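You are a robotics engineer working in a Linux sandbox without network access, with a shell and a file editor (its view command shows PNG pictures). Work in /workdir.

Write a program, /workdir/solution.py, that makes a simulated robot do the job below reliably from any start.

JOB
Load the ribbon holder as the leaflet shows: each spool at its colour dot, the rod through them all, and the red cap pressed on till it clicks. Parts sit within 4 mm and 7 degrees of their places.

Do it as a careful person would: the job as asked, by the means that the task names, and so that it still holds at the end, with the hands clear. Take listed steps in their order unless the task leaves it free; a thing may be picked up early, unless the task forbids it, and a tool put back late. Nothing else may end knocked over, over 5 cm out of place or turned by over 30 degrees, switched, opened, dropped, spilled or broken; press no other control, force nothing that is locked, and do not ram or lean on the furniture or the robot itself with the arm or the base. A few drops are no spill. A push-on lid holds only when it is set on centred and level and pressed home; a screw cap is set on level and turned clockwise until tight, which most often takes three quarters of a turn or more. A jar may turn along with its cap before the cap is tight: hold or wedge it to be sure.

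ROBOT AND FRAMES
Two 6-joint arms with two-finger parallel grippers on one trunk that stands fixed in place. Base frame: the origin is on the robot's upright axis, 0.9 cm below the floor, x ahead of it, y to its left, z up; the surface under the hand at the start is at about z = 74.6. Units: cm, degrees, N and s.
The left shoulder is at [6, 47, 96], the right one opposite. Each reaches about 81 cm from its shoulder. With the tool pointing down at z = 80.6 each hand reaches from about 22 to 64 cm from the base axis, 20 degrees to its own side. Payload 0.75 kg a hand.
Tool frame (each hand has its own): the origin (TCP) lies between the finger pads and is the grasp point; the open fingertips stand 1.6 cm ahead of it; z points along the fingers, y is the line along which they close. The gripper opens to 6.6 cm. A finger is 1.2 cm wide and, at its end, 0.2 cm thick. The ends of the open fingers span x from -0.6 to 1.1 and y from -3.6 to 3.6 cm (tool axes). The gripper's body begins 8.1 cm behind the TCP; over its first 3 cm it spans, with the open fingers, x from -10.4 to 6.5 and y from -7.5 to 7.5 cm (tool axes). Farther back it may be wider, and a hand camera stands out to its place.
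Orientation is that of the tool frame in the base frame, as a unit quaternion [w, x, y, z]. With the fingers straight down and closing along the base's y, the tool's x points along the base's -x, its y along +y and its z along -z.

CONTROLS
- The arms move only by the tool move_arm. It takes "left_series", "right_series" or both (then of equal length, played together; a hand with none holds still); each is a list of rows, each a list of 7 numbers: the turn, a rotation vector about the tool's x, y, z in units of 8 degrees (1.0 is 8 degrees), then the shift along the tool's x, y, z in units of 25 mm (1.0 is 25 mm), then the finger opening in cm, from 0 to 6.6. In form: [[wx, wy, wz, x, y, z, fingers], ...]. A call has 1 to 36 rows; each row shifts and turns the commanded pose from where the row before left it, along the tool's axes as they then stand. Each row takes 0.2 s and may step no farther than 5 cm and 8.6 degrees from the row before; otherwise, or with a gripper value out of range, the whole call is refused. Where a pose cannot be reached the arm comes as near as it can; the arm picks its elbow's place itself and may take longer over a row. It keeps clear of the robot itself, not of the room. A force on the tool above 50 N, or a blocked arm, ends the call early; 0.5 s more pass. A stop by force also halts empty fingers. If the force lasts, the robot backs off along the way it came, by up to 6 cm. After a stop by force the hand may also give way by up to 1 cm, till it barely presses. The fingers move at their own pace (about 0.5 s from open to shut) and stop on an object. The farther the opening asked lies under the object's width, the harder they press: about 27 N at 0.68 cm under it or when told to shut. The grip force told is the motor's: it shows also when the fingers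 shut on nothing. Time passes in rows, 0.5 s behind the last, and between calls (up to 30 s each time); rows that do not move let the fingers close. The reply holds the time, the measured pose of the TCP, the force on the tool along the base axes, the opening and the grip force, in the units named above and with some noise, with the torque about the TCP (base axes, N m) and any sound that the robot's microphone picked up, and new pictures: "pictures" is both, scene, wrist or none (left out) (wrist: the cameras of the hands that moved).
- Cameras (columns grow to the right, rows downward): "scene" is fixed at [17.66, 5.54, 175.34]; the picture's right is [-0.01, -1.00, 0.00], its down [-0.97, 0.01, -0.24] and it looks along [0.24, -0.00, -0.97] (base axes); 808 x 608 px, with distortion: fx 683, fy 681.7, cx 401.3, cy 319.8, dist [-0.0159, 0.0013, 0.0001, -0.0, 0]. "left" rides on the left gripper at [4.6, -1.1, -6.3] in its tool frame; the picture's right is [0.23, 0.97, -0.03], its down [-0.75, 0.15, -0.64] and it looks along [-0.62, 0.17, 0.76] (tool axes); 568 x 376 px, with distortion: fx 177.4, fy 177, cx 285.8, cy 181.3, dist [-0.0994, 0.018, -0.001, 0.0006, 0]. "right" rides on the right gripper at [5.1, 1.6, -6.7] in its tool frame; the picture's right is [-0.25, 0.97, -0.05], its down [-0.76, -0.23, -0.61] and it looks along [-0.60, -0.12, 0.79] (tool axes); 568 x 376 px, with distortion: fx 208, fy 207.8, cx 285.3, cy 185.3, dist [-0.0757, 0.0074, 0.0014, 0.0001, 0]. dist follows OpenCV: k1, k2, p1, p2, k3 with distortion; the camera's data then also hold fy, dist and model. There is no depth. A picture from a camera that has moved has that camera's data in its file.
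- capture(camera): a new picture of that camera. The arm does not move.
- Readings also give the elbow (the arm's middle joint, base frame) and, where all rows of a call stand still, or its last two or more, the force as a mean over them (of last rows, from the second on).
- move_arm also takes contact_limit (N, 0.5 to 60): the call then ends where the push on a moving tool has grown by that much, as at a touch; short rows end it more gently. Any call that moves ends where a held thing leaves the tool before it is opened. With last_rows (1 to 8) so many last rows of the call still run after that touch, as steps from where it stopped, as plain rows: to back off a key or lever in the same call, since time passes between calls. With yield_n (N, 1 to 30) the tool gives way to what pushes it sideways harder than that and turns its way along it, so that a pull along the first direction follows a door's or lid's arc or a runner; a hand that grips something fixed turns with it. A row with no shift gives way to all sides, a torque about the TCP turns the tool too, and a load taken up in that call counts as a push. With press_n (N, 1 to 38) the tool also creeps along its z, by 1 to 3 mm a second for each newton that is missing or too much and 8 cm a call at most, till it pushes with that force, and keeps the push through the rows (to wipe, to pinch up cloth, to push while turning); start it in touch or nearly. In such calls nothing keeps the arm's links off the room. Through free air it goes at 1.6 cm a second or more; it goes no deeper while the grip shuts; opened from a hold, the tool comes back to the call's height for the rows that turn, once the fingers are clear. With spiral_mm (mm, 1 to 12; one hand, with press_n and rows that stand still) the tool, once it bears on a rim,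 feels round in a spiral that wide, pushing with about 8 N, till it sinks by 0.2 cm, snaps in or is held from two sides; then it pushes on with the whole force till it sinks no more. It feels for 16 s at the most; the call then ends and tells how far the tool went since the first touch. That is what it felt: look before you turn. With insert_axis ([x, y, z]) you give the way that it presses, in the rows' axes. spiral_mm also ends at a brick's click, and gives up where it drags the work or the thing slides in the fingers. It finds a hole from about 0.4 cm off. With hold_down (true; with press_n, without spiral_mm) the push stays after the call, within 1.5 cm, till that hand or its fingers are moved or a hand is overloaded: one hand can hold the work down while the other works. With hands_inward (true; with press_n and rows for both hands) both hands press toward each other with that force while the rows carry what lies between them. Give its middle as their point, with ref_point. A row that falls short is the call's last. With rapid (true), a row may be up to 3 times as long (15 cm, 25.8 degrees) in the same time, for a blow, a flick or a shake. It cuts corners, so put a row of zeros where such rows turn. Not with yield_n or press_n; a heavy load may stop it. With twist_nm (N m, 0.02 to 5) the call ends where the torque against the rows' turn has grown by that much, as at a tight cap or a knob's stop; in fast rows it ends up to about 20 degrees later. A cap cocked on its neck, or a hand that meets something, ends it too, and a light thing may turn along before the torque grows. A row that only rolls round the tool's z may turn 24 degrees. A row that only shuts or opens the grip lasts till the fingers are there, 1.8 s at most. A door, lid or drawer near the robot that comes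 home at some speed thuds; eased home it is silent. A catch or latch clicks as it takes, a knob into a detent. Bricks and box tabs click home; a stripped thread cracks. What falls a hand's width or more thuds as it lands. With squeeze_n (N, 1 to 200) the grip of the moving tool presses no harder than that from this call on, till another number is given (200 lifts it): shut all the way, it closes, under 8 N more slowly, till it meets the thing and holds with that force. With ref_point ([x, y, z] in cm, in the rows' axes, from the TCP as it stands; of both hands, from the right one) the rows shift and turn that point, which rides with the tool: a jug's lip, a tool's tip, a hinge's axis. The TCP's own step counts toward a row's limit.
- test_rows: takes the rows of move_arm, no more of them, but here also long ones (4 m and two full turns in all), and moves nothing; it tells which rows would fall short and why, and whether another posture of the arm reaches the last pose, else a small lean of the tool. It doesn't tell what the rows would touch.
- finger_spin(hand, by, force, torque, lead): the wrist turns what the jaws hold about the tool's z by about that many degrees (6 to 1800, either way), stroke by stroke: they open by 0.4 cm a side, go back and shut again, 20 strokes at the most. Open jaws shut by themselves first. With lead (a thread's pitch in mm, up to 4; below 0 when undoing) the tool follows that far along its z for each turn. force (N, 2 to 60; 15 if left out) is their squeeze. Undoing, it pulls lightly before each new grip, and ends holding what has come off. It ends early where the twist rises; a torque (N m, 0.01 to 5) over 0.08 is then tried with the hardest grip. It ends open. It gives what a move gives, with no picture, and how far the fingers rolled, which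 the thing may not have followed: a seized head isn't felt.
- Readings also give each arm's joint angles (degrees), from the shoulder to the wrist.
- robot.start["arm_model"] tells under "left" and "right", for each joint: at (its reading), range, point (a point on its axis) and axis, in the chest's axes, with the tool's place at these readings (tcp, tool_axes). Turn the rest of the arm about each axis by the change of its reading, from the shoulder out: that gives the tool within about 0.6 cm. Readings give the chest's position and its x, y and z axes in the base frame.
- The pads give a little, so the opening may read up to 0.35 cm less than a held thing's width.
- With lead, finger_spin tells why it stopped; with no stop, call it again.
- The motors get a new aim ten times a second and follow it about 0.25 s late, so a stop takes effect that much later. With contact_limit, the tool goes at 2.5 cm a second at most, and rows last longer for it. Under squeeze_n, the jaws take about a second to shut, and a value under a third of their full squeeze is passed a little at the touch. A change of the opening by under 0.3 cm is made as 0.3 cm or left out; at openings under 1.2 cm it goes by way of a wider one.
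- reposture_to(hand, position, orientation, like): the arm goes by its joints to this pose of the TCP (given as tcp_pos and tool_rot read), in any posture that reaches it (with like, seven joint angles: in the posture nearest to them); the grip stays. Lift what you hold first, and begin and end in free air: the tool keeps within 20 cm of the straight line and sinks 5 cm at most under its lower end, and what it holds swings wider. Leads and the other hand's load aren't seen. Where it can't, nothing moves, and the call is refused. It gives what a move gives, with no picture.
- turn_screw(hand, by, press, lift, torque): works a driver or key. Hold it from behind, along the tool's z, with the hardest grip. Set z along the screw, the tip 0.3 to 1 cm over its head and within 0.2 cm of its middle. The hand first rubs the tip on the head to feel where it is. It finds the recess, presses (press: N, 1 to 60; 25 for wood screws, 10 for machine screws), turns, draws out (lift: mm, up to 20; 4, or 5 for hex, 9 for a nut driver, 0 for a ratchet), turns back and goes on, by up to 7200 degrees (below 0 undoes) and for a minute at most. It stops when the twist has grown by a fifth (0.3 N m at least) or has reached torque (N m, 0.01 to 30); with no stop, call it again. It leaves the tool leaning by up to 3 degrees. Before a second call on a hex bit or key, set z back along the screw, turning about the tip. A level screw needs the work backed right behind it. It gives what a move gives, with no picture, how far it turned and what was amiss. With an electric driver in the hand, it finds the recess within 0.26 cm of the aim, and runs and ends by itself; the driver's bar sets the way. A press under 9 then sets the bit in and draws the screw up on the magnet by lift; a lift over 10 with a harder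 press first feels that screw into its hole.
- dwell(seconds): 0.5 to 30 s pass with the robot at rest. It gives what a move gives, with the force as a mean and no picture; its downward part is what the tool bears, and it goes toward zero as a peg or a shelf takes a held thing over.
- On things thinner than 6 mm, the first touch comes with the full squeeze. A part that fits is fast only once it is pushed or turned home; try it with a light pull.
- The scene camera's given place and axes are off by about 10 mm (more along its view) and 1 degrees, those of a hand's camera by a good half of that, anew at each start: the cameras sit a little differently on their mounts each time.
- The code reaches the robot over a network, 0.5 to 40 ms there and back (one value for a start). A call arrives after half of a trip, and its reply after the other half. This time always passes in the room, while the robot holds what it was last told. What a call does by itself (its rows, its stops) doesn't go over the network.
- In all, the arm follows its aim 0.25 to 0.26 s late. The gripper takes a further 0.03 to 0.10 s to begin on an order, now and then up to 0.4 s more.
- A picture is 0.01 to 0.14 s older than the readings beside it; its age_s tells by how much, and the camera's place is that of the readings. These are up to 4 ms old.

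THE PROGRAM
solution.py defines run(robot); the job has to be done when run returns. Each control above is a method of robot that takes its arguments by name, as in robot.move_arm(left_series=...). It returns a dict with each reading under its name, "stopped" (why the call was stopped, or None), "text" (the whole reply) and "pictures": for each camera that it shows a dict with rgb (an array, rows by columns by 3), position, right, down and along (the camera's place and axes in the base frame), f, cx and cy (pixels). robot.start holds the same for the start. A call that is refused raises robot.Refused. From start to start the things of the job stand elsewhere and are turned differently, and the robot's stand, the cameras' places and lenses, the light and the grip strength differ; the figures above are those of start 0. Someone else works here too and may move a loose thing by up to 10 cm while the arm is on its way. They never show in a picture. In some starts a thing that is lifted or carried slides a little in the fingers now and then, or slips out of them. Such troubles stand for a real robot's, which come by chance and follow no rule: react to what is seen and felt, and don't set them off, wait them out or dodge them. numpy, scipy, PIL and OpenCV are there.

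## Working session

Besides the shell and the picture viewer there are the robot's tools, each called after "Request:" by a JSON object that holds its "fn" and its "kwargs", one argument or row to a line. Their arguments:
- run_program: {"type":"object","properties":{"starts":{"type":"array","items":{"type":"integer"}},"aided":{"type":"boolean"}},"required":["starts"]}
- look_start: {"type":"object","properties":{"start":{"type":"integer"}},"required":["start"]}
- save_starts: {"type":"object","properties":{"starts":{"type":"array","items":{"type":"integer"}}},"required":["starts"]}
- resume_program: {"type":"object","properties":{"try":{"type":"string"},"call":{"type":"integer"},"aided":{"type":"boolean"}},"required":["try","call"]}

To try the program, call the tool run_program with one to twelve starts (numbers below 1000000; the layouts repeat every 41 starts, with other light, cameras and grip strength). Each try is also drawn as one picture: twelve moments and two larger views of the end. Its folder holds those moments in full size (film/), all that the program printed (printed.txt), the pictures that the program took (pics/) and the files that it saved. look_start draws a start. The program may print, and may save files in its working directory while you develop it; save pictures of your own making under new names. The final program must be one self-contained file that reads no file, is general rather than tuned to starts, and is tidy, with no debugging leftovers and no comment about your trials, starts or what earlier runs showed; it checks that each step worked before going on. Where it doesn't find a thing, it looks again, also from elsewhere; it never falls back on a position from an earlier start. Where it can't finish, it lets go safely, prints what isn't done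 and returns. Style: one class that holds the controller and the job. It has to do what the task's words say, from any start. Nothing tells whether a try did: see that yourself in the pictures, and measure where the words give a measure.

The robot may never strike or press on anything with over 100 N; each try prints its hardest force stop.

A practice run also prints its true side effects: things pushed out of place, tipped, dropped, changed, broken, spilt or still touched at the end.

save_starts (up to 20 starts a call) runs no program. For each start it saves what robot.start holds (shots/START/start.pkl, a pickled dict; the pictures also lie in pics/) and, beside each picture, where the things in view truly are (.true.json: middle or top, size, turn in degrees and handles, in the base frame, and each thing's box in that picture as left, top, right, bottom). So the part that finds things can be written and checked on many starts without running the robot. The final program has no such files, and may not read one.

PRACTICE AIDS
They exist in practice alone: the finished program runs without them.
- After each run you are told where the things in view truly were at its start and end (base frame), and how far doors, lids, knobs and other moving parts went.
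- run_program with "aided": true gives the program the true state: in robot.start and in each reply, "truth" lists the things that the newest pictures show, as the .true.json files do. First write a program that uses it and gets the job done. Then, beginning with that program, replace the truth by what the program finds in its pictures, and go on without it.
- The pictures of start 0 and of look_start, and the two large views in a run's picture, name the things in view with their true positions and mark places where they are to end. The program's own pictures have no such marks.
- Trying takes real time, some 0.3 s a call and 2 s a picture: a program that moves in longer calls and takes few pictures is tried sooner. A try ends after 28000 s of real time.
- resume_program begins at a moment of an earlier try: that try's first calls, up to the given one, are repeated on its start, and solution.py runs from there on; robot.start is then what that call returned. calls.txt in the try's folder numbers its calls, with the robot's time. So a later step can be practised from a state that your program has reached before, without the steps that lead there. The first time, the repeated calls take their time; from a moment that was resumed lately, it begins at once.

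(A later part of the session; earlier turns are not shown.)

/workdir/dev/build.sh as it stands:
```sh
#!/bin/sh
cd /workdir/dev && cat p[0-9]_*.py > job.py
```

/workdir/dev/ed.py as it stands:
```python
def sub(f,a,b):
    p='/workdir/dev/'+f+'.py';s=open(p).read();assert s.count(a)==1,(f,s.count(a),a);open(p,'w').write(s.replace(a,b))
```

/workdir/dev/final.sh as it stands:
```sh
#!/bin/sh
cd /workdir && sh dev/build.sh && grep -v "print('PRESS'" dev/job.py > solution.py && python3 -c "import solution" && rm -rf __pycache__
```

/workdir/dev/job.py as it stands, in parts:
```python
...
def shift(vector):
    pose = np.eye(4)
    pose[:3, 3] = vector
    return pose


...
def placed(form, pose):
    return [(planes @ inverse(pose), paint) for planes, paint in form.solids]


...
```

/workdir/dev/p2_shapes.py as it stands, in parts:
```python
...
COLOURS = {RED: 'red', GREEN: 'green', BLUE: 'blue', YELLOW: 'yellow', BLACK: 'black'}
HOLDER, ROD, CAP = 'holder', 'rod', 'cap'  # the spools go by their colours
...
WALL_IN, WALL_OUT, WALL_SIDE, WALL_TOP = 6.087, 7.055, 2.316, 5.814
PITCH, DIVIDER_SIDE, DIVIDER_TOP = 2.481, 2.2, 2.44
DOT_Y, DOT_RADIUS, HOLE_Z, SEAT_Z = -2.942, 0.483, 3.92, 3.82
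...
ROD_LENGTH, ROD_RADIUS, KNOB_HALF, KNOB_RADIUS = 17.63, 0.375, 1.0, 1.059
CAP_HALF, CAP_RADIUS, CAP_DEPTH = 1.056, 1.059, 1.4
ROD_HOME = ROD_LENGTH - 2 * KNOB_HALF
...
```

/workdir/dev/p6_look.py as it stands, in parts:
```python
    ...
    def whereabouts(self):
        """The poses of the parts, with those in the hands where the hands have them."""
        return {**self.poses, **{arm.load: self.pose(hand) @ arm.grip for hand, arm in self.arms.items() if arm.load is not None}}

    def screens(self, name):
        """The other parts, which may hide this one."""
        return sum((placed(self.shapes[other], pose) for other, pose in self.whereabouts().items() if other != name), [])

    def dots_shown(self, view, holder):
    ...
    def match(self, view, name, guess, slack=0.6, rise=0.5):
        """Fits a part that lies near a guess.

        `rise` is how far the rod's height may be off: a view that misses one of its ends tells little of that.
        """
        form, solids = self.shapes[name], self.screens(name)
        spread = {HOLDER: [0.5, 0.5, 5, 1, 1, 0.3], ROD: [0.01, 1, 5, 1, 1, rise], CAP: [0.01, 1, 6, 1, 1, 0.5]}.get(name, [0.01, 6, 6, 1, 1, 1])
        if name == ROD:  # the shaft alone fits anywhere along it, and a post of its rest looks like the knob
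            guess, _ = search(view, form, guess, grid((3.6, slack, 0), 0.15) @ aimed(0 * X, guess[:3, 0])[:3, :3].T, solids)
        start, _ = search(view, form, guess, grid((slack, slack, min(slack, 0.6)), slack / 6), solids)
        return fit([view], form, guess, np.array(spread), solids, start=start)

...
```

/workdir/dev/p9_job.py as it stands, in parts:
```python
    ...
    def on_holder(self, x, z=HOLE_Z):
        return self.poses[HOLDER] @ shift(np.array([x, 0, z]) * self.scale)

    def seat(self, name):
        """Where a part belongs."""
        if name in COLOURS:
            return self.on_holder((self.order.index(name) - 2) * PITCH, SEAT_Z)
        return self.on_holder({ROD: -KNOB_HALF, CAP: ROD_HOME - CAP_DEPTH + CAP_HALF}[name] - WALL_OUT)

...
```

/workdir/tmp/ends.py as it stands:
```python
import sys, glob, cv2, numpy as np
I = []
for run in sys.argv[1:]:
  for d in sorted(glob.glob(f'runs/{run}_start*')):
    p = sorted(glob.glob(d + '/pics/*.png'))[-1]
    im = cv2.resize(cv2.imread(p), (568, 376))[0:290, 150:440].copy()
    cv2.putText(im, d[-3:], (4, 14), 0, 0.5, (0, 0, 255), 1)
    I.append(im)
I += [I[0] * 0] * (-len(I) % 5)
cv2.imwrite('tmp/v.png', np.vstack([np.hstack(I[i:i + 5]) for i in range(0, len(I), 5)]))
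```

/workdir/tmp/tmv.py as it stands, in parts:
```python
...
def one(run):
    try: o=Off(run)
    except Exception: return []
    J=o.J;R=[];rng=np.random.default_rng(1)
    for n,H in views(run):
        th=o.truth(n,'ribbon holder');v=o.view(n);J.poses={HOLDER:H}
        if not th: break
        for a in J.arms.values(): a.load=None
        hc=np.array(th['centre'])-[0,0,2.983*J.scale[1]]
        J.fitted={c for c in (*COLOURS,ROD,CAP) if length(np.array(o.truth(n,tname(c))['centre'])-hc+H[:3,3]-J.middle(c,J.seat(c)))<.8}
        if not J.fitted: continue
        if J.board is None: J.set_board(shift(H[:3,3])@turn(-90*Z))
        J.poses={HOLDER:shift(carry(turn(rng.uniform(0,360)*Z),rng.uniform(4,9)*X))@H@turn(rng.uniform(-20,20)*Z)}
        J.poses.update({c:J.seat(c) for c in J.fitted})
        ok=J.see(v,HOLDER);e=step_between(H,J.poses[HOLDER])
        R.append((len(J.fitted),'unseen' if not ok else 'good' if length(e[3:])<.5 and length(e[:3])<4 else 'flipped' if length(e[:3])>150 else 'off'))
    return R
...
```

```bash
cd /workdir && cat dev/p9_job.py
```

```text
    # ------------------------------------------------------------ the holder

    def on_holder(self, x, z=HOLE_Z):
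        return self.poses[HOLDER] @ shift(np.array([x, 0, z]) * self.scale)

    def seat(self, name):
        """Where a part belongs."""
        if name in COLOURS:
            return self.on_holder((self.order.index(name) - 2) * PITCH, SEAT_Z)
        return self.on_holder({ROD: -KNOB_HALF, CAP: ROD_HOME - CAP_DEPTH + CAP_HALF}[name] - WALL_OUT)

    def on_axis(self, name):
        """The pose in line with the holder's holes that is nearest to a part's."""
        return self.seat(name) @ shift(step_between(self.seat(name), self.poses[name])[3] * X)

    def threaded(self, name):
        """Tells whether this is the rod with its tip in the holder, or the cap on the rod."""
        if name not in THREADED:
            return False
        step = step_between(self.seat(name), self.whereabouts()[name])
        return abs(step[3]) < abs(THREADED[name]) * self.scale[0] and length(step[4:]) < 1.2

    def at_home(self, name):
        return self.threaded(name) and abs(step_between(self.seat(name), self.poses[name])[3]) < 0.9

    def at_seat(self, hand, along, across=0, up=0, slant=0):
        """The hand's pose that has its load this far from its seat."""
        return self.seat(self.arms[hand].load) @ shift((along, across, up)) @ turn(slant * Y) @ inverse(self.arms[hand].grip)

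    def work_rating(self, holder):
        """How well the hands can work along the holder's axis at this pose: 0 is barely, and over 1 each reaches every slot."""
        stations = [('left', -27, KNOB_GRIP), ('left', -18, KNOB_GRIP), ('left', -7, KNOB_GRIP), ('right', 7, CAP_GRIP),
                    ('right', 13, CAP_GRIP), *((hand, slot * PITCH * SIDE[hand], SPOOL_GRIPS[hand]) for slot in (0, 2) for hand in SIDE)]
        poses = [(hand, holder @ shift((x, 0, HOLE_Z)) @ way.pose) for hand, x, way in stations]
        ratings = [min(leeway(hand, pose) / 12, self.clearance(hand, pose, TRUNK + self.leaflet) / 3, 1) for hand, pose in poses]
        return min(ratings[:-2]) + min(ratings[-2:]) / 2

    def set_holder(self):
        """Moves the holder toward where both hands can work on it, with the knob's end to the left.  Tells whether it had to."""
        now, grips = self.work_rating(self.poses[HOLDER]), MOVING_GRIPS[HOLDER]
        if now > 1.15:
            return False
        goal = max(self.places(HOLDER, [-90]), key=lambda pose: self.work_rating(pose) - 0.3 * len(self.in_way(HOLDER, pose)))
        if now > self.work_rating(goal) - 0.3:
            return False
        for name in self.in_way(HOLDER, goal):
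            self.find(name)
            self.relocate(name, self.places(name, [-90]), lambda pose: length(self.middle(name, pose) - goal[:3, 3]) - 13)
        last = self.holds(HOLDER, goal, SIDE, grips)
        if best_rating(self.holds(HOLDER, self.poses[HOLDER], SIDE, grips), last) > 0.5:
            self.relocate(HOLDER, [goal], lambda pose: np.inf)
        else:
            self.relocate(HOLDER, self.places(HOLDER, range(-180, 180, 30))[:1500],
                          lambda pose: max(best_rating(self.holds(HOLDER, pose, SIDE, grips), last), -angle(pose[:3, 0], -Y) / 200))
        return True

    # ------------------------------------------------------------ the spools

    def seat_rolls(self, colour):
        """The hands that reach a spool's seat, each with the least turn round the holder's axis that it needs."""
        return {hand: roll for hand, roll in product(SIDE, (16, 8, 0))
                if leeway(hand, self.seat(colour) @ turn(roll * X) @ SPOOL_GRIPS[hand].pose) > 2}

    def gauge(self, hand):
        """Measures, beside the holder, how a spool lies in a hand.  Gives the hand's lean that stands it upright.

        The middle of the rim under the camera is left out: it looks like the ring.
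        """
        self.travel(hand, self.at_seat(hand, 0, -9, 7))
        arm, view = self.arms[hand], self.look(hand)
        spool, guess = self.shapes[arm.load], self.pose(hand) @ arm.grip
        unclear = (spool.edges[:, 0] * SIDE[hand] < 0) & (abs(spool.edges[:, 1]) < 1.8) & (spool.edges[:, -1] == OUTLINE)
        form = SimpleNamespace(edges=spool.edges[~unclear], solids=spool.solids)
        shifts = grid((0.9, 0, 0.9), 0.06) @ self.pose(hand)[:3, :3].T
        starts = [search(view, form, guess @ turn(tilt * Y), shifts, gap=1.5)[0] for tilt in (0, -5, 5, -10, 10, -16, 16)]
        fits = [fit([view], form, start, np.array([0.01, 3, 2, 0.5, 0.1, 0.5]), reaches=(4, 3, 2)) for start in starts]
        found = max(fits, key=lambda found: found.count - 4 * np.sqrt(abs(step_between(guess, found.pose)[1])))
        lean = abs(angle(found.pose[:3, 0], self.pose(hand)[:3, 2]) - 90)
        if found.share < 0.5 or lean > MOST_LEAN:
            raise RuntimeError(f'the {title(arm.load)} lies askew in the hand')
        arm.grip = inverse(self.pose(hand)) @ found.pose
        return lean

    def lower_spool(self, hand, start, end, slant=0):
        """Lowers a spool between two offsets (along, up) from its seat.  Tells whether it got down."""
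        self.confirm(hand, HOLDER, 0.6)
        top, bottom = (self.at_seat(hand, along, 0, up, slant) for along, up in (start, end))
        self.settle(hand, top, unit((top - bottom)[:3, 3]), [0.07, 0.25, 0.3])
        self.slide(hand, bottom, 0.3, onward=True)
        return self.pose(hand)[2, 3] - bottom[2, 3] < 0.75

    def try_slot(self, hand, nudge):
        """Brings the held spool down into its slot, nudged away from the hand's side.  Tells whether it is in.

        An end spool is drawn against its wall, foot first.  The others are aimed a little short, as the wrist gives way
        forward at a touch.
        """
        slot = self.order.index(self.arms[hand].load)
        inward = {0: 1, 4: -1}.get(slot, 0)
        above = below = -0.12 * SIDE[hand]
        if inward:
            above, below = inward * (0.15 if self.order[slot + inward] in self.fitted else 0.5), -0.6 * inward
        stops = np.array([(above, 5.8), (above, 3.7), (0.8 * above, 2.7) if inward else (above, 1.7), (below, 0.1)]) + (nudge * SIDE[hand], 0)
        self.travel(hand, self.at_seat(hand, stops[0, 0], 0, 6.5))
        down = self.lower_spool(hand, *stops[:2]) and self.lower_spool(hand, *stops[2:], 1.8 * inward)
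        self.relax(hand)
        return down

    def seat_spool(self, colour):
        rolls = self.seat_rolls(colour)
        self.find(colour)
        hand = self.fetch(colour, rolls, list(SPOOL_GRIPS.values()))
        arm = self.arms[hand]
        arm.grip = aimed(arm.grip[:3, 3], arm.grip[:3, 0] * np.sign(arm.grip[2, 0]) * SIDE[hand], X - Z) @ turn(-rolls[hand] * X)
        lean, nudges = self.gauge(hand), [0, -0.18, 0.12, -0.36, 0.3]
        while nudges:
            nudge = nudges.pop(0)
            if self.try_slot(hand, nudge):
                self.fitted.add(colour)
                self.release(hand)
                return
            before, lean = lean, self.gauge(hand)
            if lean > before + 3:  # only an edge on the hand's side tips a spool
                nudges.sort(key=lambda other: other < nudge)
        self.fitted.clear()
        raise RuntimeError(f'the {title(colour)} does not go into its slot')

    # ------------------------------------------------------------ the rod and the cap

    def ahead(self, hand):
        """How far along the holder's axis a hand's load is from its seat."""
        return step_between(self.seat(self.arms[hand].load), self.pose(hand) @ self.arms[hand].grip)[3]

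    def sight(self, hand, other):
        """Measures with the other hand's camera, from the side and from above, how a hand's load lies to the holder."""
        arm, side, views, holders = self.arms[hand], SIDE[hand], [], []
        for heading, lean in ((45, 30), (-90, -45)):
            view = self.look_at(other, self.on_holder(-side * (WALL_OUT + 1))[:3, 3], 19, side * heading, lean)
            if not view or not self.measure(view, HOLDER, self.poses[HOLDER]):
                raise RuntimeError('the holder is not where it was')
            views.append(view)
            holders.append(self.poses[HOLDER])
        views[0].pose = holders[1] @ inverse(holders[0]) @ views[0].pose
        found = fit(views, self.shapes[arm.load], self.pose(hand) @ arm.grip, np.array([0.01, 5, 2, 0.4, 0.3, 0.3]),
                    self.screens(arm.load), (16, 12, 8, 5, 3, 2))
        if found.share < 0.5:
            raise RuntimeError(f'the {arm.load} is not seen in the hand')
        arm.grip = inverse(self.pose(hand)) @ aimed(found.pose[:3, 3], found.pose[:3, 0])

    def line_up(self, hand, other):
        """Brings a hand's load in line with the holes, just short of the place along them where it first touches."""
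        side, contact = SIDE[hand], THREADED[self.arms[hand].load] * self.scale[0]
        self.slide(hand, shift(3 * Z) @ self.arms[hand].aim)
        self.travel(hand, self.at_seat(hand, contact - 4.5 * side))
        self.settle(hand, self.at_seat(hand, contact - 3 * side), -side * self.poses[HOLDER][:3, 0], 0.12)
        self.sight(hand, other)
        self.settle(hand, self.at_seat(hand, contact - 0.8 * side), -side * self.poses[HOLDER][:3, 0], [0.2, 0.07, 0.07], 5)

    def back_holder(self):
        """Sets the right hand's fingers behind the holder, to both sides of where the rod comes out."""
        backstop = self.on_holder(WALL_OUT + 0.1, 2.7) @ tool(0 * X, 0, -35) @ shift((-0.9, 0, -FINGERTIP))
        self.arms['right'].opening = 3
        self.travel('right', shift(2 * self.poses[HOLDER][:3, 0]) @ backstop)
        self.slide('right', backstop, 0.4)

    def push_rod(self, slant):
        """Pushes the rod, turned by a slant about its middle, as far as it goes, and a little back unless it is home.  Tells which."""
        middle = self.middle(ROD, np.eye(4))

        def hold(along):
            return self.seat(ROD) @ shift(along * X + middle) @ turn(slant) @ shift(-middle) @ inverse(self.arms['left'].grip)

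        for along in np.arange(self.ahead('left') + 0.7, 2, 1):
            self.slide('left', hold(along), 0.35)
            if along - self.ahead('left') > 1.2:
                break
            self.learn_lag('left', hold(self.ahead('left')), 0.7)
        self.relax('left')
        self.confirm('right', HOLDER, 1.2)
        home = self.ahead('left') > -0.8
        if not home:
            self.slide('left', hold(self.ahead('left') - 1.5), 0.35)
        return home

    def thread_rod(self):
        """Pushes the held rod home, at other slants where it sticks inside, or else draws it out again.  Tells whether it is home."""
        if not self.threaded(ROD):
            self.line_up('left', 'right')
        self.back_holder()
        for slant in (0.4 * Y, 2.2 * Y, -1.8 * Y, 2 * Z, -2 * Z, 4 * Y):
            if self.push_rod(slant):
                return True
            if not self.threaded(ROD):
                break
        self.slide('left', self.at_seat('left', -ROD_HOME - 3), 0.5)
        self.release('right')
        return False

    def insert_rod(self):
        self.find(ROD)
        self.fetch(ROD, ['left'], [KNOB_GRIP])
        if not any(self.thread_rod() for _ in range(2)):
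            self.fitted.clear()
            raise RuntimeError('the rod does not go through the spools')
        self.fitted.add(ROD)
        self.release('left')
        self.release('right')

    def press_cap(self):
        """Pushes the cap on, harder step by step, while the left hand keeps the knob in place.  Tells whether it has clicked."""
        knob = self.pose('left')
        for along in np.arange(self.ahead('right'), -8, -0.3):
            self.follow({'left': [knob], 'right': line(self.arms['right'].aim, self.at_seat('right', along), 0.16, 2)}, onward=True)
            print('PRESS', round(along, 1), np.array([self.ahead('left'), self.ahead('right')]), *[step_between(self.seat(a.load), self.pose(h) @ a.grip)[[1, 2, 4, 5]] for h, a in self.arms.items()], self.reply['left_wrist_force'], self.reply['right_wrist_force'])
            entered = self.ahead('right') < CAP_DEPTH / 2
            if self.clicked or self.ahead('right') - along > (5 if entered else 2.5):
                break
            self.learn_lag('left', knob, most=12)
            self.learn_lag('right', self.at_seat('right', self.ahead('right')), most=12)
        self.relax(*SIDE)
        return self.clicked

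    def fit_cap(self):
        self.find(CAP)
        self.clicked = self.clicked and self.at_home(CAP)
        if self.threaded(CAP):
            self.pick('right', CAP, CAP_GRIP, self.on_axis(CAP) @ CAP_GRIP.pose)
        else:
            if distance(placed(RESTS, self.board), self.middle(CAP)) < 3.5 and abs(self.poses[CAP][2, 0]) < 0.5:
                self.lay_ready(CAP, ['right'], [CAP_GRIP], END_GRIPS)
            self.fetch(CAP, ['right'], [CAP_GRIP])
            self.line_up('right', 'left')
        sighted = self.poses[HOLDER]
        self.pick('left', ROD, KNOB_GRIP, self.on_axis(ROD) @ KNOB_GRIP.pose)
        self.poses[HOLDER] = sighted
        if not self.press_cap():
            self.slide('right', self.at_seat('right', CAP_DEPTH + 2))
            raise RuntimeError('the cap does not click')
        self.fitted.add(CAP)
        self.release('right')
        self.release('left')

    # ------------------------------------------------------------ the whole job

    def in_place(self, view, colour):
        """Tells whether a view shows a spool in its slot.  One that was last seen elsewhere has to show there clearly."""
        there, nearby = (search(view, self.shapes[colour], self.seat(colour), grid(reach, 0.1), self.screens(colour))[1]
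                         for reach in ((0.2, 0.3, 0), (1.8, 0.8, 0)))
        checks = checks_shown(view, self.seat(colour))
        if colour in self.poses and colour not in self.fitted:
            return checks and there > max(0.9 * nearby, 0.1)
        return checks or there > 0.28

    def stays(self, view, name):
        """Tells whether the rod or the cap was fitted and still is, looking again if this view doesn't show it."""
        if name in self.fitted:
            if not self.measure(view, name, self.seat(name)):
                self.find(name)
            if not self.at_home(name):
                self.fitted.remove(name)
        return name in self.fitted

    def missing(self):
        """Looks at the holder.  Gives the parts that are not in their places, in the order in which they go in."""
        view = self.find(HOLDER)
        self.poses.update({name: self.seat(name) for name in self.fitted})
        if not self.stays(view, CAP) and not self.stays(view, ROD):
            self.fitted = {colour for colour in COLOURS if self.in_place(view, colour)}
        return [name for name in (*(self.order[slot] for slot in (0, 4, 2, 1, 3)), ROD, CAP) if name not in self.fitted]

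    def let_go(self):
        """Opens the hands, after putting back what they still hold if the holder doesn't bear it."""
        for hand, arm in self.arms.items():
            if arm.opening < OPEN and (arm.load is None or self.threaded(arm.load) or self.width(hand) < arm.opening + 0.4):
                self.release(hand)
        for hand, arm in self.arms.items():
            if arm.load is not None:
                self.put_down(hand, arm.source)

    def work(self):
        """Does the job from wherever it stands, looking after each step what is left to do."""
        self.let_go()
        if not self.order:
            self.survey()
        for _ in range(12):
            missing = self.missing()
            if not missing:
                return
            if missing[0] == CAP:
                self.fit_cap()
            elif missing[0] == ROD:
                self.insert_rod()
            elif self.fitted or not self.set_holder():
                self.seat_spool(missing[0])
        raise RuntimeError('the parts do not stay in their places')

    def attempt(self, action, *arguments):
        """Tells whether an action went without trouble."""
        try:
            action(*arguments)
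        except (RuntimeError, self.robot.Refused) as trouble:
            print(f'Trouble: {trouble}.')
            return False
        return True

    def run(self):
        for _ in range(ATTEMPTS):
            if self.attempt(self.work):
                break
        self.attempt(self.let_go)
        self.attempt(self.park, *SIDE)
        undone = [title(name) for name in (*COLOURS, ROD, CAP) if name not in self.fitted]
        print('Not fitted: ' + ', '.join(undone) + '.' if undone else 'The holder is loaded.')


def run(robot):
    RibbonJob(robot).run()
```

```bash
cd /workdir && cp dev/p6_look.py tmp/p6_before.py && python3 - <<'E'
import sys; sys.path.insert(0,'dev')
from ed import sub
sub('p6_look','''    def screens(self, name):
        """The other parts, which may hide this one."""
        return sum((placed(self.shapes[other], pose) for other, pose in self.whereabouts().items() if other != name), [])
''','''    def screens(self, name, guess=None):
        """The other parts, which may hide this one.  Where the holder is guessed to have gone, what is fitted goes too."""
        poses = self.whereabouts()
        if name == HOLDER and guess is not None:
            poses.update({other: self.seat(other, guess) for other in self.fitted})
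        return sum((placed(self.shapes[other], pose) for other, pose in poses.items() if other != name), [])
''')
sub('p6_look','form, solids = self.shapes[name], self.screens(name)\n','form, solids = self.shapes[name], self.screens(name, guess)\n')
E
cp dev/p9_job.py tmp/p9_before.py && python3 - <<'E'
import sys; sys.path.insert(0,'/workdir/dev')
from ed import sub
sub('p9_job','''    def seat(self, name):
        """Where a part belongs."""
        if name in COLOURS:
            return self.on_holder((self.order.index(name) - 2) * PITCH, SEAT_Z)
        return self.on_holder({ROD: -KNOB_HALF, CAP: ROD_HOME - CAP_DEPTH + CAP_HALF}[name] - WALL_OUT)
''','''    def seat(self, name, holder=None):
        """Where a part belongs, with the holder at this pose or else where it was last seen."""
        if name in COLOURS:
            place = (self.order.index(name) - 2) * PITCH, 0, SEAT_Z
        else:
            place = {ROD: -KNOB_HALF, CAP: ROD_HOME - CAP_DEPTH + CAP_HALF}[name] - WALL_OUT, 0, HOLE_Z
        return (self.poses[HOLDER] if holder is None else holder) @ shift(self.scale * place)
''')
E
grep -n "self.scale =" dev/*.py | head; sh dev/build.sh; time OMP_NUM_THREADS=1 OPENBLAS_NUM_THREADS=1 timeout 560 python3 tmp/tmv.py
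```

```text
dev/job.py:620:        self.scale = np.ones(3)
dev/job.py:1034:        self.scale = scale
dev/p5_ctrl.py:50:        self.scale = np.ones(3)
dev/p7_calib.py:89:        self.scale = scale
[((1, 'good'), 49), ((2, 'good'), 38), ((3, 'good'), 41), ((4, 'good'), 49), ((5, 'flipped'), 1), ((5, 'good'), 32), ((5, 'off'), 2), ((6, 'good'), 34), ((6, 'off'), 2), ((7, 'good'), 33), ((7, 'off'), 1)]
real	2m10.874s
user	3m56.596s
sys	0m17.013s
```

```bash
cd /workdir && sed -i "s|        R.append((len(J.fitted)|        if ok and not (length(e[3:])<.5 and length(e[:3])<4):\n            f=J.match(v,HOLDER,J.poses[HOLDER]);g=J.match(v,HOLDER,H);print(run,n,len(J.fitted),e.round(1),round(f.share,2),f.count,'true',round(g.share,2),g.count,'dots',J.dots_shown(v,J.poses[HOLDER]).round(2),J.dots_shown(v,H).round(2),flush=True)\n        R.append((len(J.fitted)|" tmp/tmv.py && time OMP_NUM_THREADS=1 OPENBLAS_NUM_THREADS=1 timeout 560 python3 tmp/tmv.py; grep -n "def spot_holder" -A32 dev/p4_spot.py
```

```text
030_start246 230 5 [  -0.    -0.  -174.8    1.9   21.8    0.3] 0.66 39 true 0.8 138 dots -0.84 0.14
030_start247 292 5 [  0.    0.1   1.9  28.5 -13.9   0.2] 0.77 46 true 0.87 158 dots 0.0 -0.25
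030_start247 343 6 [  0.    0.1   2.   27.5 -14.2   0.2] 0.72 46 true 0.87 148 dots 0.0 -0.07
033_start407 209 5 [  0.    0.1  -1.8  25.3 -15.5   0.1] 0.7 46 true 0.82 141 dots 0.0 -0.49
033_start407 258 6 [  0.    0.1  -1.9  26.5 -15.8   0.2] 0.68 46 true 0.83 133 dots 0.0 -0.11
033_start407 344 7 [  0.    0.1  -1.9  27.2 -16.    0.2] 0.72 46 true 0.81 131 dots 0.0 -0.41
[((1, 'good'), 49), ((2, 'good'), 38), ((3, 'good'), 41), ((4, 'good'), 49), ((5, 'flipped'), 1), ((5, 'good'), 32), ((5, 'off'), 2), ((6, 'good'), 34), ((6, 'off'), 2), ((7, 'good'), 33), ((7, 'off'), 1)]
51:def spot_holder(view, form, heights):
52-    """Likely poses of the holder, with its foot at one of these heights."""
53-    eye, level = view.pose[:3, 3], np.mean(heights)
54-    plan, found = plan_view(view, level + 2), []
55-    for patch in patches(cleaned((plan >= 0) & (plan != BOARD), 0.25, 2), plan) + patches(cleaned(plan == WOOD, 0.75, 1.25), plan):
56-        if 9 < patch.long < 30 and patch.short < 18 and patch.on_board > 0.5:
57-            place = patch.place + level * Z
58-            depths = np.outer((np.array(heights) - level) / (level - eye[2]), place - eye)
59-            guesses = [shift(place) @ turn((patch.heading + twist) * Z) for twist in range(-15, 16, 5)]
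60-            found.append(best_search(view, form, guesses, (depths[:, None] + grid((1.6, 1.6, 0), 0.4)).reshape(-1, 3)))
61-    return found
62-
63-
64-def spot_ring(view, colour, height):
65-    """The likely pose of a spool that lies flat: a white ring on a disc of its colour."""
66-    plan = plan_view(view, height + SPOOL_HALF)
67-    score = cover(plan == colour, 1.8, 2.4) * (cover(plan == WHITE, 1.05, 1.5) - cover(plan == WHITE, 0, 0.6))
68-    return [aimed(GROUND.reshape(-1, 3)[score.argmax()] + height * Z, Z, X)] if score.max() > 0.2 else []
69-
70-
71-def mottled(view, spool):
72-    """Tells whether a view shows both light and dark on a spool at this pose, unlike on the robot's own black parts."""
73-    points = carry(spool, grid((0.6, 1.4, 1.4), 0.2))
74-    brightness = sample(view.brightness, project(view, points))[in_sight(view, points)]
75-    return len(brightness) > 0 and np.ptp(np.percentile(brightness, [5, 95])) > 0.45
76-
77-
78-def spot_drum(view, form, height, slants):
79-    """Likely poses of a spool or the cap, in one of these slants, at patches of its colour and size."""
80-    plan, size = plan_view(view, height), 2 * length(form.edges[:, :3]).max()
81-    found = [patch for patch in patches(cleaned(plan == form.solids[0][1], 0.5, 0.25), plan)
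82-             if patch.short > 1.2 and 0.6 * size < patch.long < 1.6 * size]
83-    return [best_search(view, form, shift(patch.place + height * Z) @ slants, grid((1, 1, 0), 0.25) * size / 5)
real	2m13.747s
user	4m2.716s
sys	0m16.598s
```

```bash
cd /workdir && cp tmp/p6_before.py dev/p6_look.py && cp tmp/p9_before.py dev/p9_job.py && sh dev/final.sh && cp solution.py tmp/final_047.py && diff tmp/final_045.py solution.py; wc -l solution.py; grep -n "print(" solution.py; python3 -m pyflakes solution.py 2>&1 | head
```

```text
145a146
> CHECKS_AROUND = 18
537c538
<     """How strongly a view shows the ribbon's checks where a spool at this pose has them."""
---
>     """Tells whether a view shows the even rhythm of the ribbon's checks where a spool at this pose has them."""
539,541c540,543
<     band = carry(facing, SPOOL_RADIUS * spokes(120)[18:42] + grid((0.6, 0, 0), 0.1)[:, None])
<     changes = length(np.diff(np.log(sample(view.light, project(view, band)) + 0.02), axis=1))
<     return np.percentile(np.median(changes, 1), 25)
---
>     band = carry(facing, SPOOL_RADIUS * spokes(240)[30:90] + grid((0.6, 0, 0), 0.1)[:, None])
>     changes = np.diff(np.log(sample(view.light, project(view, band)) + 0.02).mean(2))
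>     wave = np.sqrt(2) * np.exp(2j * np.pi * CHECKS_AROUND / 240 * np.arange(changes.shape[1]))
>     return abs(np.mean(changes * wave)) > 0.48 * (np.sqrt(np.mean(changes ** 2)) + 0.005)
850c852
<             return [perch, *guesses] if checks_shown(view, perch) > 0.15 else guesses
---
>             return [perch, *guesses] if checks_shown(view, perch) else guesses
1443c1445
<         shown = there * checks_shown(view, self.seat(colour))
---
>         checks = checks_shown(view, self.seat(colour))
1445,1446c1447,1448
<             return shown > 0.03 and there > 0.9 * nearby
<         return shown > 0.02
---
>             return checks and there > max(0.9 * nearby, 0.1)
>         return checks or there > 0.28
1513 solution.py
1498:            print(f'Trouble: {trouble}.')
1509:        print('Not fitted: ' + ', '.join(undone) + '.' if undone else 'The holder is loaded.')
python3.13: No module named pyflakes
```

Request:
{"fn": "run_program", "kwargs": {
  "starts": [456,457,458,459,460,461,462]
}}

```text
start 456: the program ran to its end; ended at 810 s after 368 calls; force stops 0; side effects: none; picture: runs/048_start456/film.png
truly, at the start (base frame, cm): ribbon holder middle [50.3, -13.3, 73.3], turned 161.0 degrees; red ribbon spool middle [56.5, 10.3, 71.5], turned -116.0 degrees; green ribbon spool middle [41.0, -43.2, 71.2], turned 157.0 degrees; yellow ribbon spool middle [51.1, -26.0, 71.5], turned -125.0 degrees; blue ribbon spool middle [56.7, 29.5, 71.2], turned 136.0 degrees; black ribbon spool middle [29.9, -32.5, 71.2], turned 64.0 degrees; ribbon rod middle [38.1, 9.8, 72.5], turned -1.0 degrees; rod end cap middle [37.5, -14.8, 72.0], turned 179.0 degrees; blue project board middle [47.7, -6.9, 71.2], turned -91.0 degrees; leaflet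 middle [76.1, -10.1, 83.1], turned -87.0 degrees
truly, at the end (base frame, cm): ribbon holder middle [44.3, -1.2, 73.3], turned -89.0 degrees; red ribbon spool middle [44.2, 3.6, 74.2], turned 1.0 degrees; green ribbon spool middle [44.2, 1.2, 74.3], turned -179.0 degrees; yellow ribbon spool middle [44.3, -1.1, 74.2], turned -179.0 degrees; blue ribbon spool middle [44.3, -3.6, 74.2], turned 1.0 degrees; black ribbon spool middle [44.3, -6.0, 74.3], turned -179.0 degrees; ribbon rod middle [44.3, -0.9, 74.3], turned 1.0 degrees; rod end cap middle [44.4, -9.1, 74.3], turned -179.0 degrees
Trouble: the yellow spool is not where it was.
The holder is loaded.

start 457: the program ran to its end; ended at 789 s after 350 calls; force stops 0; side effects: none; picture: runs/048_start457/film.png
truly, at the start (base frame, cm): ribbon holder middle [50.6, -2.3, 84.4], turned -173.0 degrees; red ribbon spool middle [59.1, -30.1, 82.5], turned 134.0 degrees; blue ribbon spool middle [54.1, 29.4, 82.5], turned 139.0 degrees; green ribbon spool middle [46.1, -41.3, 82.5], turned -152.0 degrees; black ribbon spool middle [40.8, -21.5, 82.5], turned 5.0 degrees; yellow ribbon spool middle [51.1, 17.6, 82.5], turned 118.0 degrees; ribbon rod middle [36.9, 11.0, 83.5], turned 5.0 degrees; rod end cap middle [38.4, -14.9, 83.0], turned 5.0 degrees; blue project board middle [48.5, -5.6, 82.2], turned -85.0 degrees; leaflet middle [74.1, -3.5, 94.1], turned -85.0 degrees
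truly, at the end (base frame, cm): ribbon holder middle [50.0, -0.5, 84.4], turned -89.0 degrees; red ribbon spool middle [49.9, 4.6, 85.4], turned -179.0 degrees; blue ribbon spool middle [49.9, 2.0, 85.4], turned -179.0 degrees; green ribbon spool middle [49.9, -0.5, 85.4], turned -179.0 degrees; black ribbon spool middle [50.0, -3.0, 85.4], turned -179.0 degrees; yellow ribbon spool middle [50.0, -5.6, 85.4], turned 1.0 degrees; ribbon rod middle [49.9, -0.2, 85.4], turned 1.0 degrees; rod end cap middle [50.1, -8.8, 85.4], turned 1.0 degrees
The holder is loaded.

start 458: the program ran to its end; ended at 850 s after 380 calls; force stops 0; side effects: none; picture: runs/048_start458/film.png
truly, at the start (base frame, cm): ribbon holder middle [43.1, -3.5, 81.1], turned 135.0 degrees; red ribbon spool middle [46.7, 28.2, 79.3], turned -12.0 degrees; black ribbon spool middle [49.1, 21.9, 79.3], turned 25.0 degrees; blue ribbon spool middle [34.9, -23.8, 79.3], turned 65.0 degrees; green ribbon spool middle [54.0, -22.6, 79.3], turned -65.0 degrees; yellow ribbon spool middle [44.7, -29.5, 79.3], turned -67.0 degrees; ribbon rod middle [33.9, 14.0, 80.3], turned -174.0 degrees; rod end cap middle [36.2, -12.2, 79.8], turned 6.0 degrees; blue project board middle [45.9, -2.5, 78.9], turned -84.0 degrees; leaflet middle [71.4, 0.3, 90.9], turned -84.0 degrees
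truly, at the end (base frame, cm): ribbon holder middle [44.1, -3.8, 81.2], turned -91.0 degrees; red ribbon spool middle [44.2, 1.4, 82.1], turned 179.0 degrees; black ribbon spool middle [44.1, -1.2, 82.1], turned 179.0 degrees; blue ribbon spool middle [44.1, -3.8, 82.1], turned -1.0 degrees; green ribbon spool middle [44.0, -6.3, 82.1], turned 179.0 degrees; yellow ribbon spool middle [44.0, -9.0, 82.1], turned 179.0 degrees; ribbon rod middle [44.1, -3.5, 82.1], turned -1.0 degrees
The holder is loaded.

start 459: the program ran to its end; ended at 818 s after 358 calls; force stops 0; side effects: none; picture: runs/048_start459/film.png
truly, at the start (base frame, cm): ribbon holder middle [45.7, 8.0, 80.2], turned 77.0 degrees; red ribbon spool middle [48.8, -21.1, 78.2], turned -16.0 degrees; yellow ribbon spool middle [54.0, 38.9, 78.2], turned -122.0 degrees; black ribbon spool middle [50.0, 29.1, 78.2], turned 85.0 degrees; green ribbon spool middle [55.8, -12.2, 78.2], turned 168.0 degrees; blue ribbon spool middle [37.1, -16.4, 78.2], turned 103.0 degrees; ribbon rod middle [36.0, 21.9, 79.3], turned 4.0 degrees; rod end cap middle [37.3, -2.8, 78.8], turned 4.0 degrees; blue project board middle [47.7, 6.1, 77.9], turned -86.0 degrees; leaflet middle [76.1, 3.9, 89.8], turned -86.0 degrees
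truly, at the end (base frame, cm): ribbon holder middle [46.7, 2.1, 80.2], turned -91.0 degrees; red ribbon spool middle [46.7, 6.9, 81.2], turned -1.0 degrees; yellow ribbon spool middle [46.7, 4.6, 81.2], turned -1.0 degrees; black ribbon spool middle [46.7, 2.1, 81.2], turned 179.0 degrees; green ribbon spool middle [46.6, -0.3, 81.2], turned -1.0 degrees; blue ribbon spool middle [46.6, -2.8, 81.2], turned -1.0 degrees; ribbon rod middle [46.7, 2.4, 81.3], turned -1.0 degrees; rod end cap middle [46.6, -5.8, 81.3], turned 179.0 degrees
The holder is loaded.

start 460: the program ran to its end; ended at 829 s after 364 calls; force stops 0; side effects: none; picture: runs/048_start460/film.png
truly, at the start (base frame, cm): ribbon holder middle [51.8, -8.6, 73.2], turned -84.0 degrees; red ribbon spool middle [54.5, -23.3, 71.4], turned 133.0 degrees; black ribbon spool middle [39.5, -15.6, 71.4], turned -141.0 degrees; yellow ribbon spool middle [61.8, 30.5, 71.4], turned -74.0 degrees; green ribbon spool middle [66.5, -16.6, 71.4], turned 34.0 degrees; blue ribbon spool middle [68.9, 19.6, 71.4], turned -115.0 degrees; ribbon rod middle [43.9, 15.5, 72.3], turned 0.0 degrees; rod end cap middle [43.3, -10.6, 71.9], turned 0.0 degrees; blue project board middle [53.7, -2.1, 71.0], turned -90.0 degrees
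truly, at the end (base frame, cm): ribbon holder middle [51.1, 0.7, 73.2], turned -90.0 degrees; red ribbon spool middle [51.1, 5.8, 74.1], turned 180.0 degrees; black ribbon spool middle [51.1, 3.3, 74.1], turned 0.0 degrees; yellow ribbon spool middle [51.1, 0.7, 74.1], turned 0.0 degrees; green ribbon spool middle [51.1, -1.9, 74.1], turned 0.0 degrees; blue ribbon spool middle [51.1, -4.4, 74.1], turned 0.0 degrees; ribbon rod middle [51.1, 1.0, 74.2], turned 0.0 degrees; rod end cap middle [51.1, -7.8, 74.1], turned 0.0 degrees
The holder is loaded.

start 461: the program ran to its end; ended at 848 s after 388 calls; force stops 0; side effects: none; picture: runs/048_start461/film.png
truly, at the start (base frame, cm): ribbon holder middle [42.2, -24.3, 75.8], turned -89.0 degrees; red ribbon spool middle [44.8, -36.6, 73.9], turned 61.0 degrees; black ribbon spool middle [51.6, 6.4, 73.9], turned 125.0 degrees; green ribbon spool middle [31.3, -57.4, 73.4], turned -178.0 degrees; yellow ribbon spool middle [45.8, -2.0, 73.9], turned -60.0 degrees; blue ribbon spool middle [27.9, -46.4, 73.9], turned 139.0 degrees; ribbon rod middle [33.6, -1.0, 74.9], turned 173.0 degrees; rod end cap middle [29.9, -26.3, 74.4], turned -7.0 degrees; blue project board middle [41.3, -19.3, 73.6], turned -97.0 degrees; leaflet middle [68.3, -22.6, 85.6], turned -97.0 degrees
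truly, at the end (base frame, cm): ribbon holder middle [41.1, -4.2, 75.8], turned -92.0 degrees; red ribbon spool middle [41.2, 0.8, 76.7], turned -2.0 degrees; black ribbon spool middle [41.2, -1.8, 76.7], turned -2.0 degrees; green ribbon spool middle [41.1, -4.3, 76.7], turned 178.0 degrees; yellow ribbon spool middle [41.0, -6.7, 76.7], turned 178.0 degrees; ribbon rod middle [41.1, -3.9, 76.7], turned -2.0 degrees; blue project board middle [41.3, -19.3, 73.6], turned -97.0 degrees
The holder is loaded.

start 462: the program ran to its end; ended at 868 s after 371 calls; force stops 0; side effects: none; picture: runs/048_start462/film.png
truly, at the start (base frame, cm): ribbon holder middle [38.0, -12.4, 73.2], turned 158.0 degrees; red ribbon spool middle [28.5, -23.7, 71.3], turned 66.0 degrees; yellow ribbon spool middle [51.3, 1.7, 71.3], turned 103.0 degrees; black ribbon spool middle [47.1, -35.2, 71.3], turned 88.0 degrees; green ribbon spool middle [33.2, -43.7, 71.3], turned -144.0 degrees; blue ribbon spool middle [43.9, 19.9, 71.3], turned 23.0 degrees; ribbon rod middle [31.3, 7.2, 72.4], turned -4.0 degrees; rod end cap middle [29.1, -17.2, 71.9], turned -4.0 degrees; blue project board middle [40.1, -10.0, 71.0], turned -94.0 degrees; leaflet middle [68.0, -12.3, 83.0], turned -94.0 degrees
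truly, at the end (base frame, cm): ribbon holder middle [38.0, -5.4, 73.2], turned -91.0 degrees; red ribbon spool middle [38.1, -0.7, 74.2], turned 179.0 degrees; yellow ribbon spool middle [38.0, -3.0, 74.2], turned 179.0 degrees; black ribbon spool middle [38.0, -5.4, 74.2], turned -1.0 degrees; green ribbon spool middle [38.0, -7.8, 74.2], turned 179.0 degrees; blue ribbon spool middle [37.9, -10.2, 74.2], turned 179.0 degrees; ribbon rod middle [38.0, -5.2, 74.2], turned -1.0 degrees; rod end cap middle [37.9, -13.4, 74.2], turned 179.0 degrees
Trouble: stopped in row 22 (right hand): the held thing left the tool; the commanded pose is now the measured one.
Trouble: the blue spool is not where it was.
The holder is loaded.
```

```bash
cd /workdir && rm -f tmp/v.png; python3 tmp/ends.py 048; cmp solution.py tmp/final_047.py && echo same
```

```text
same
```

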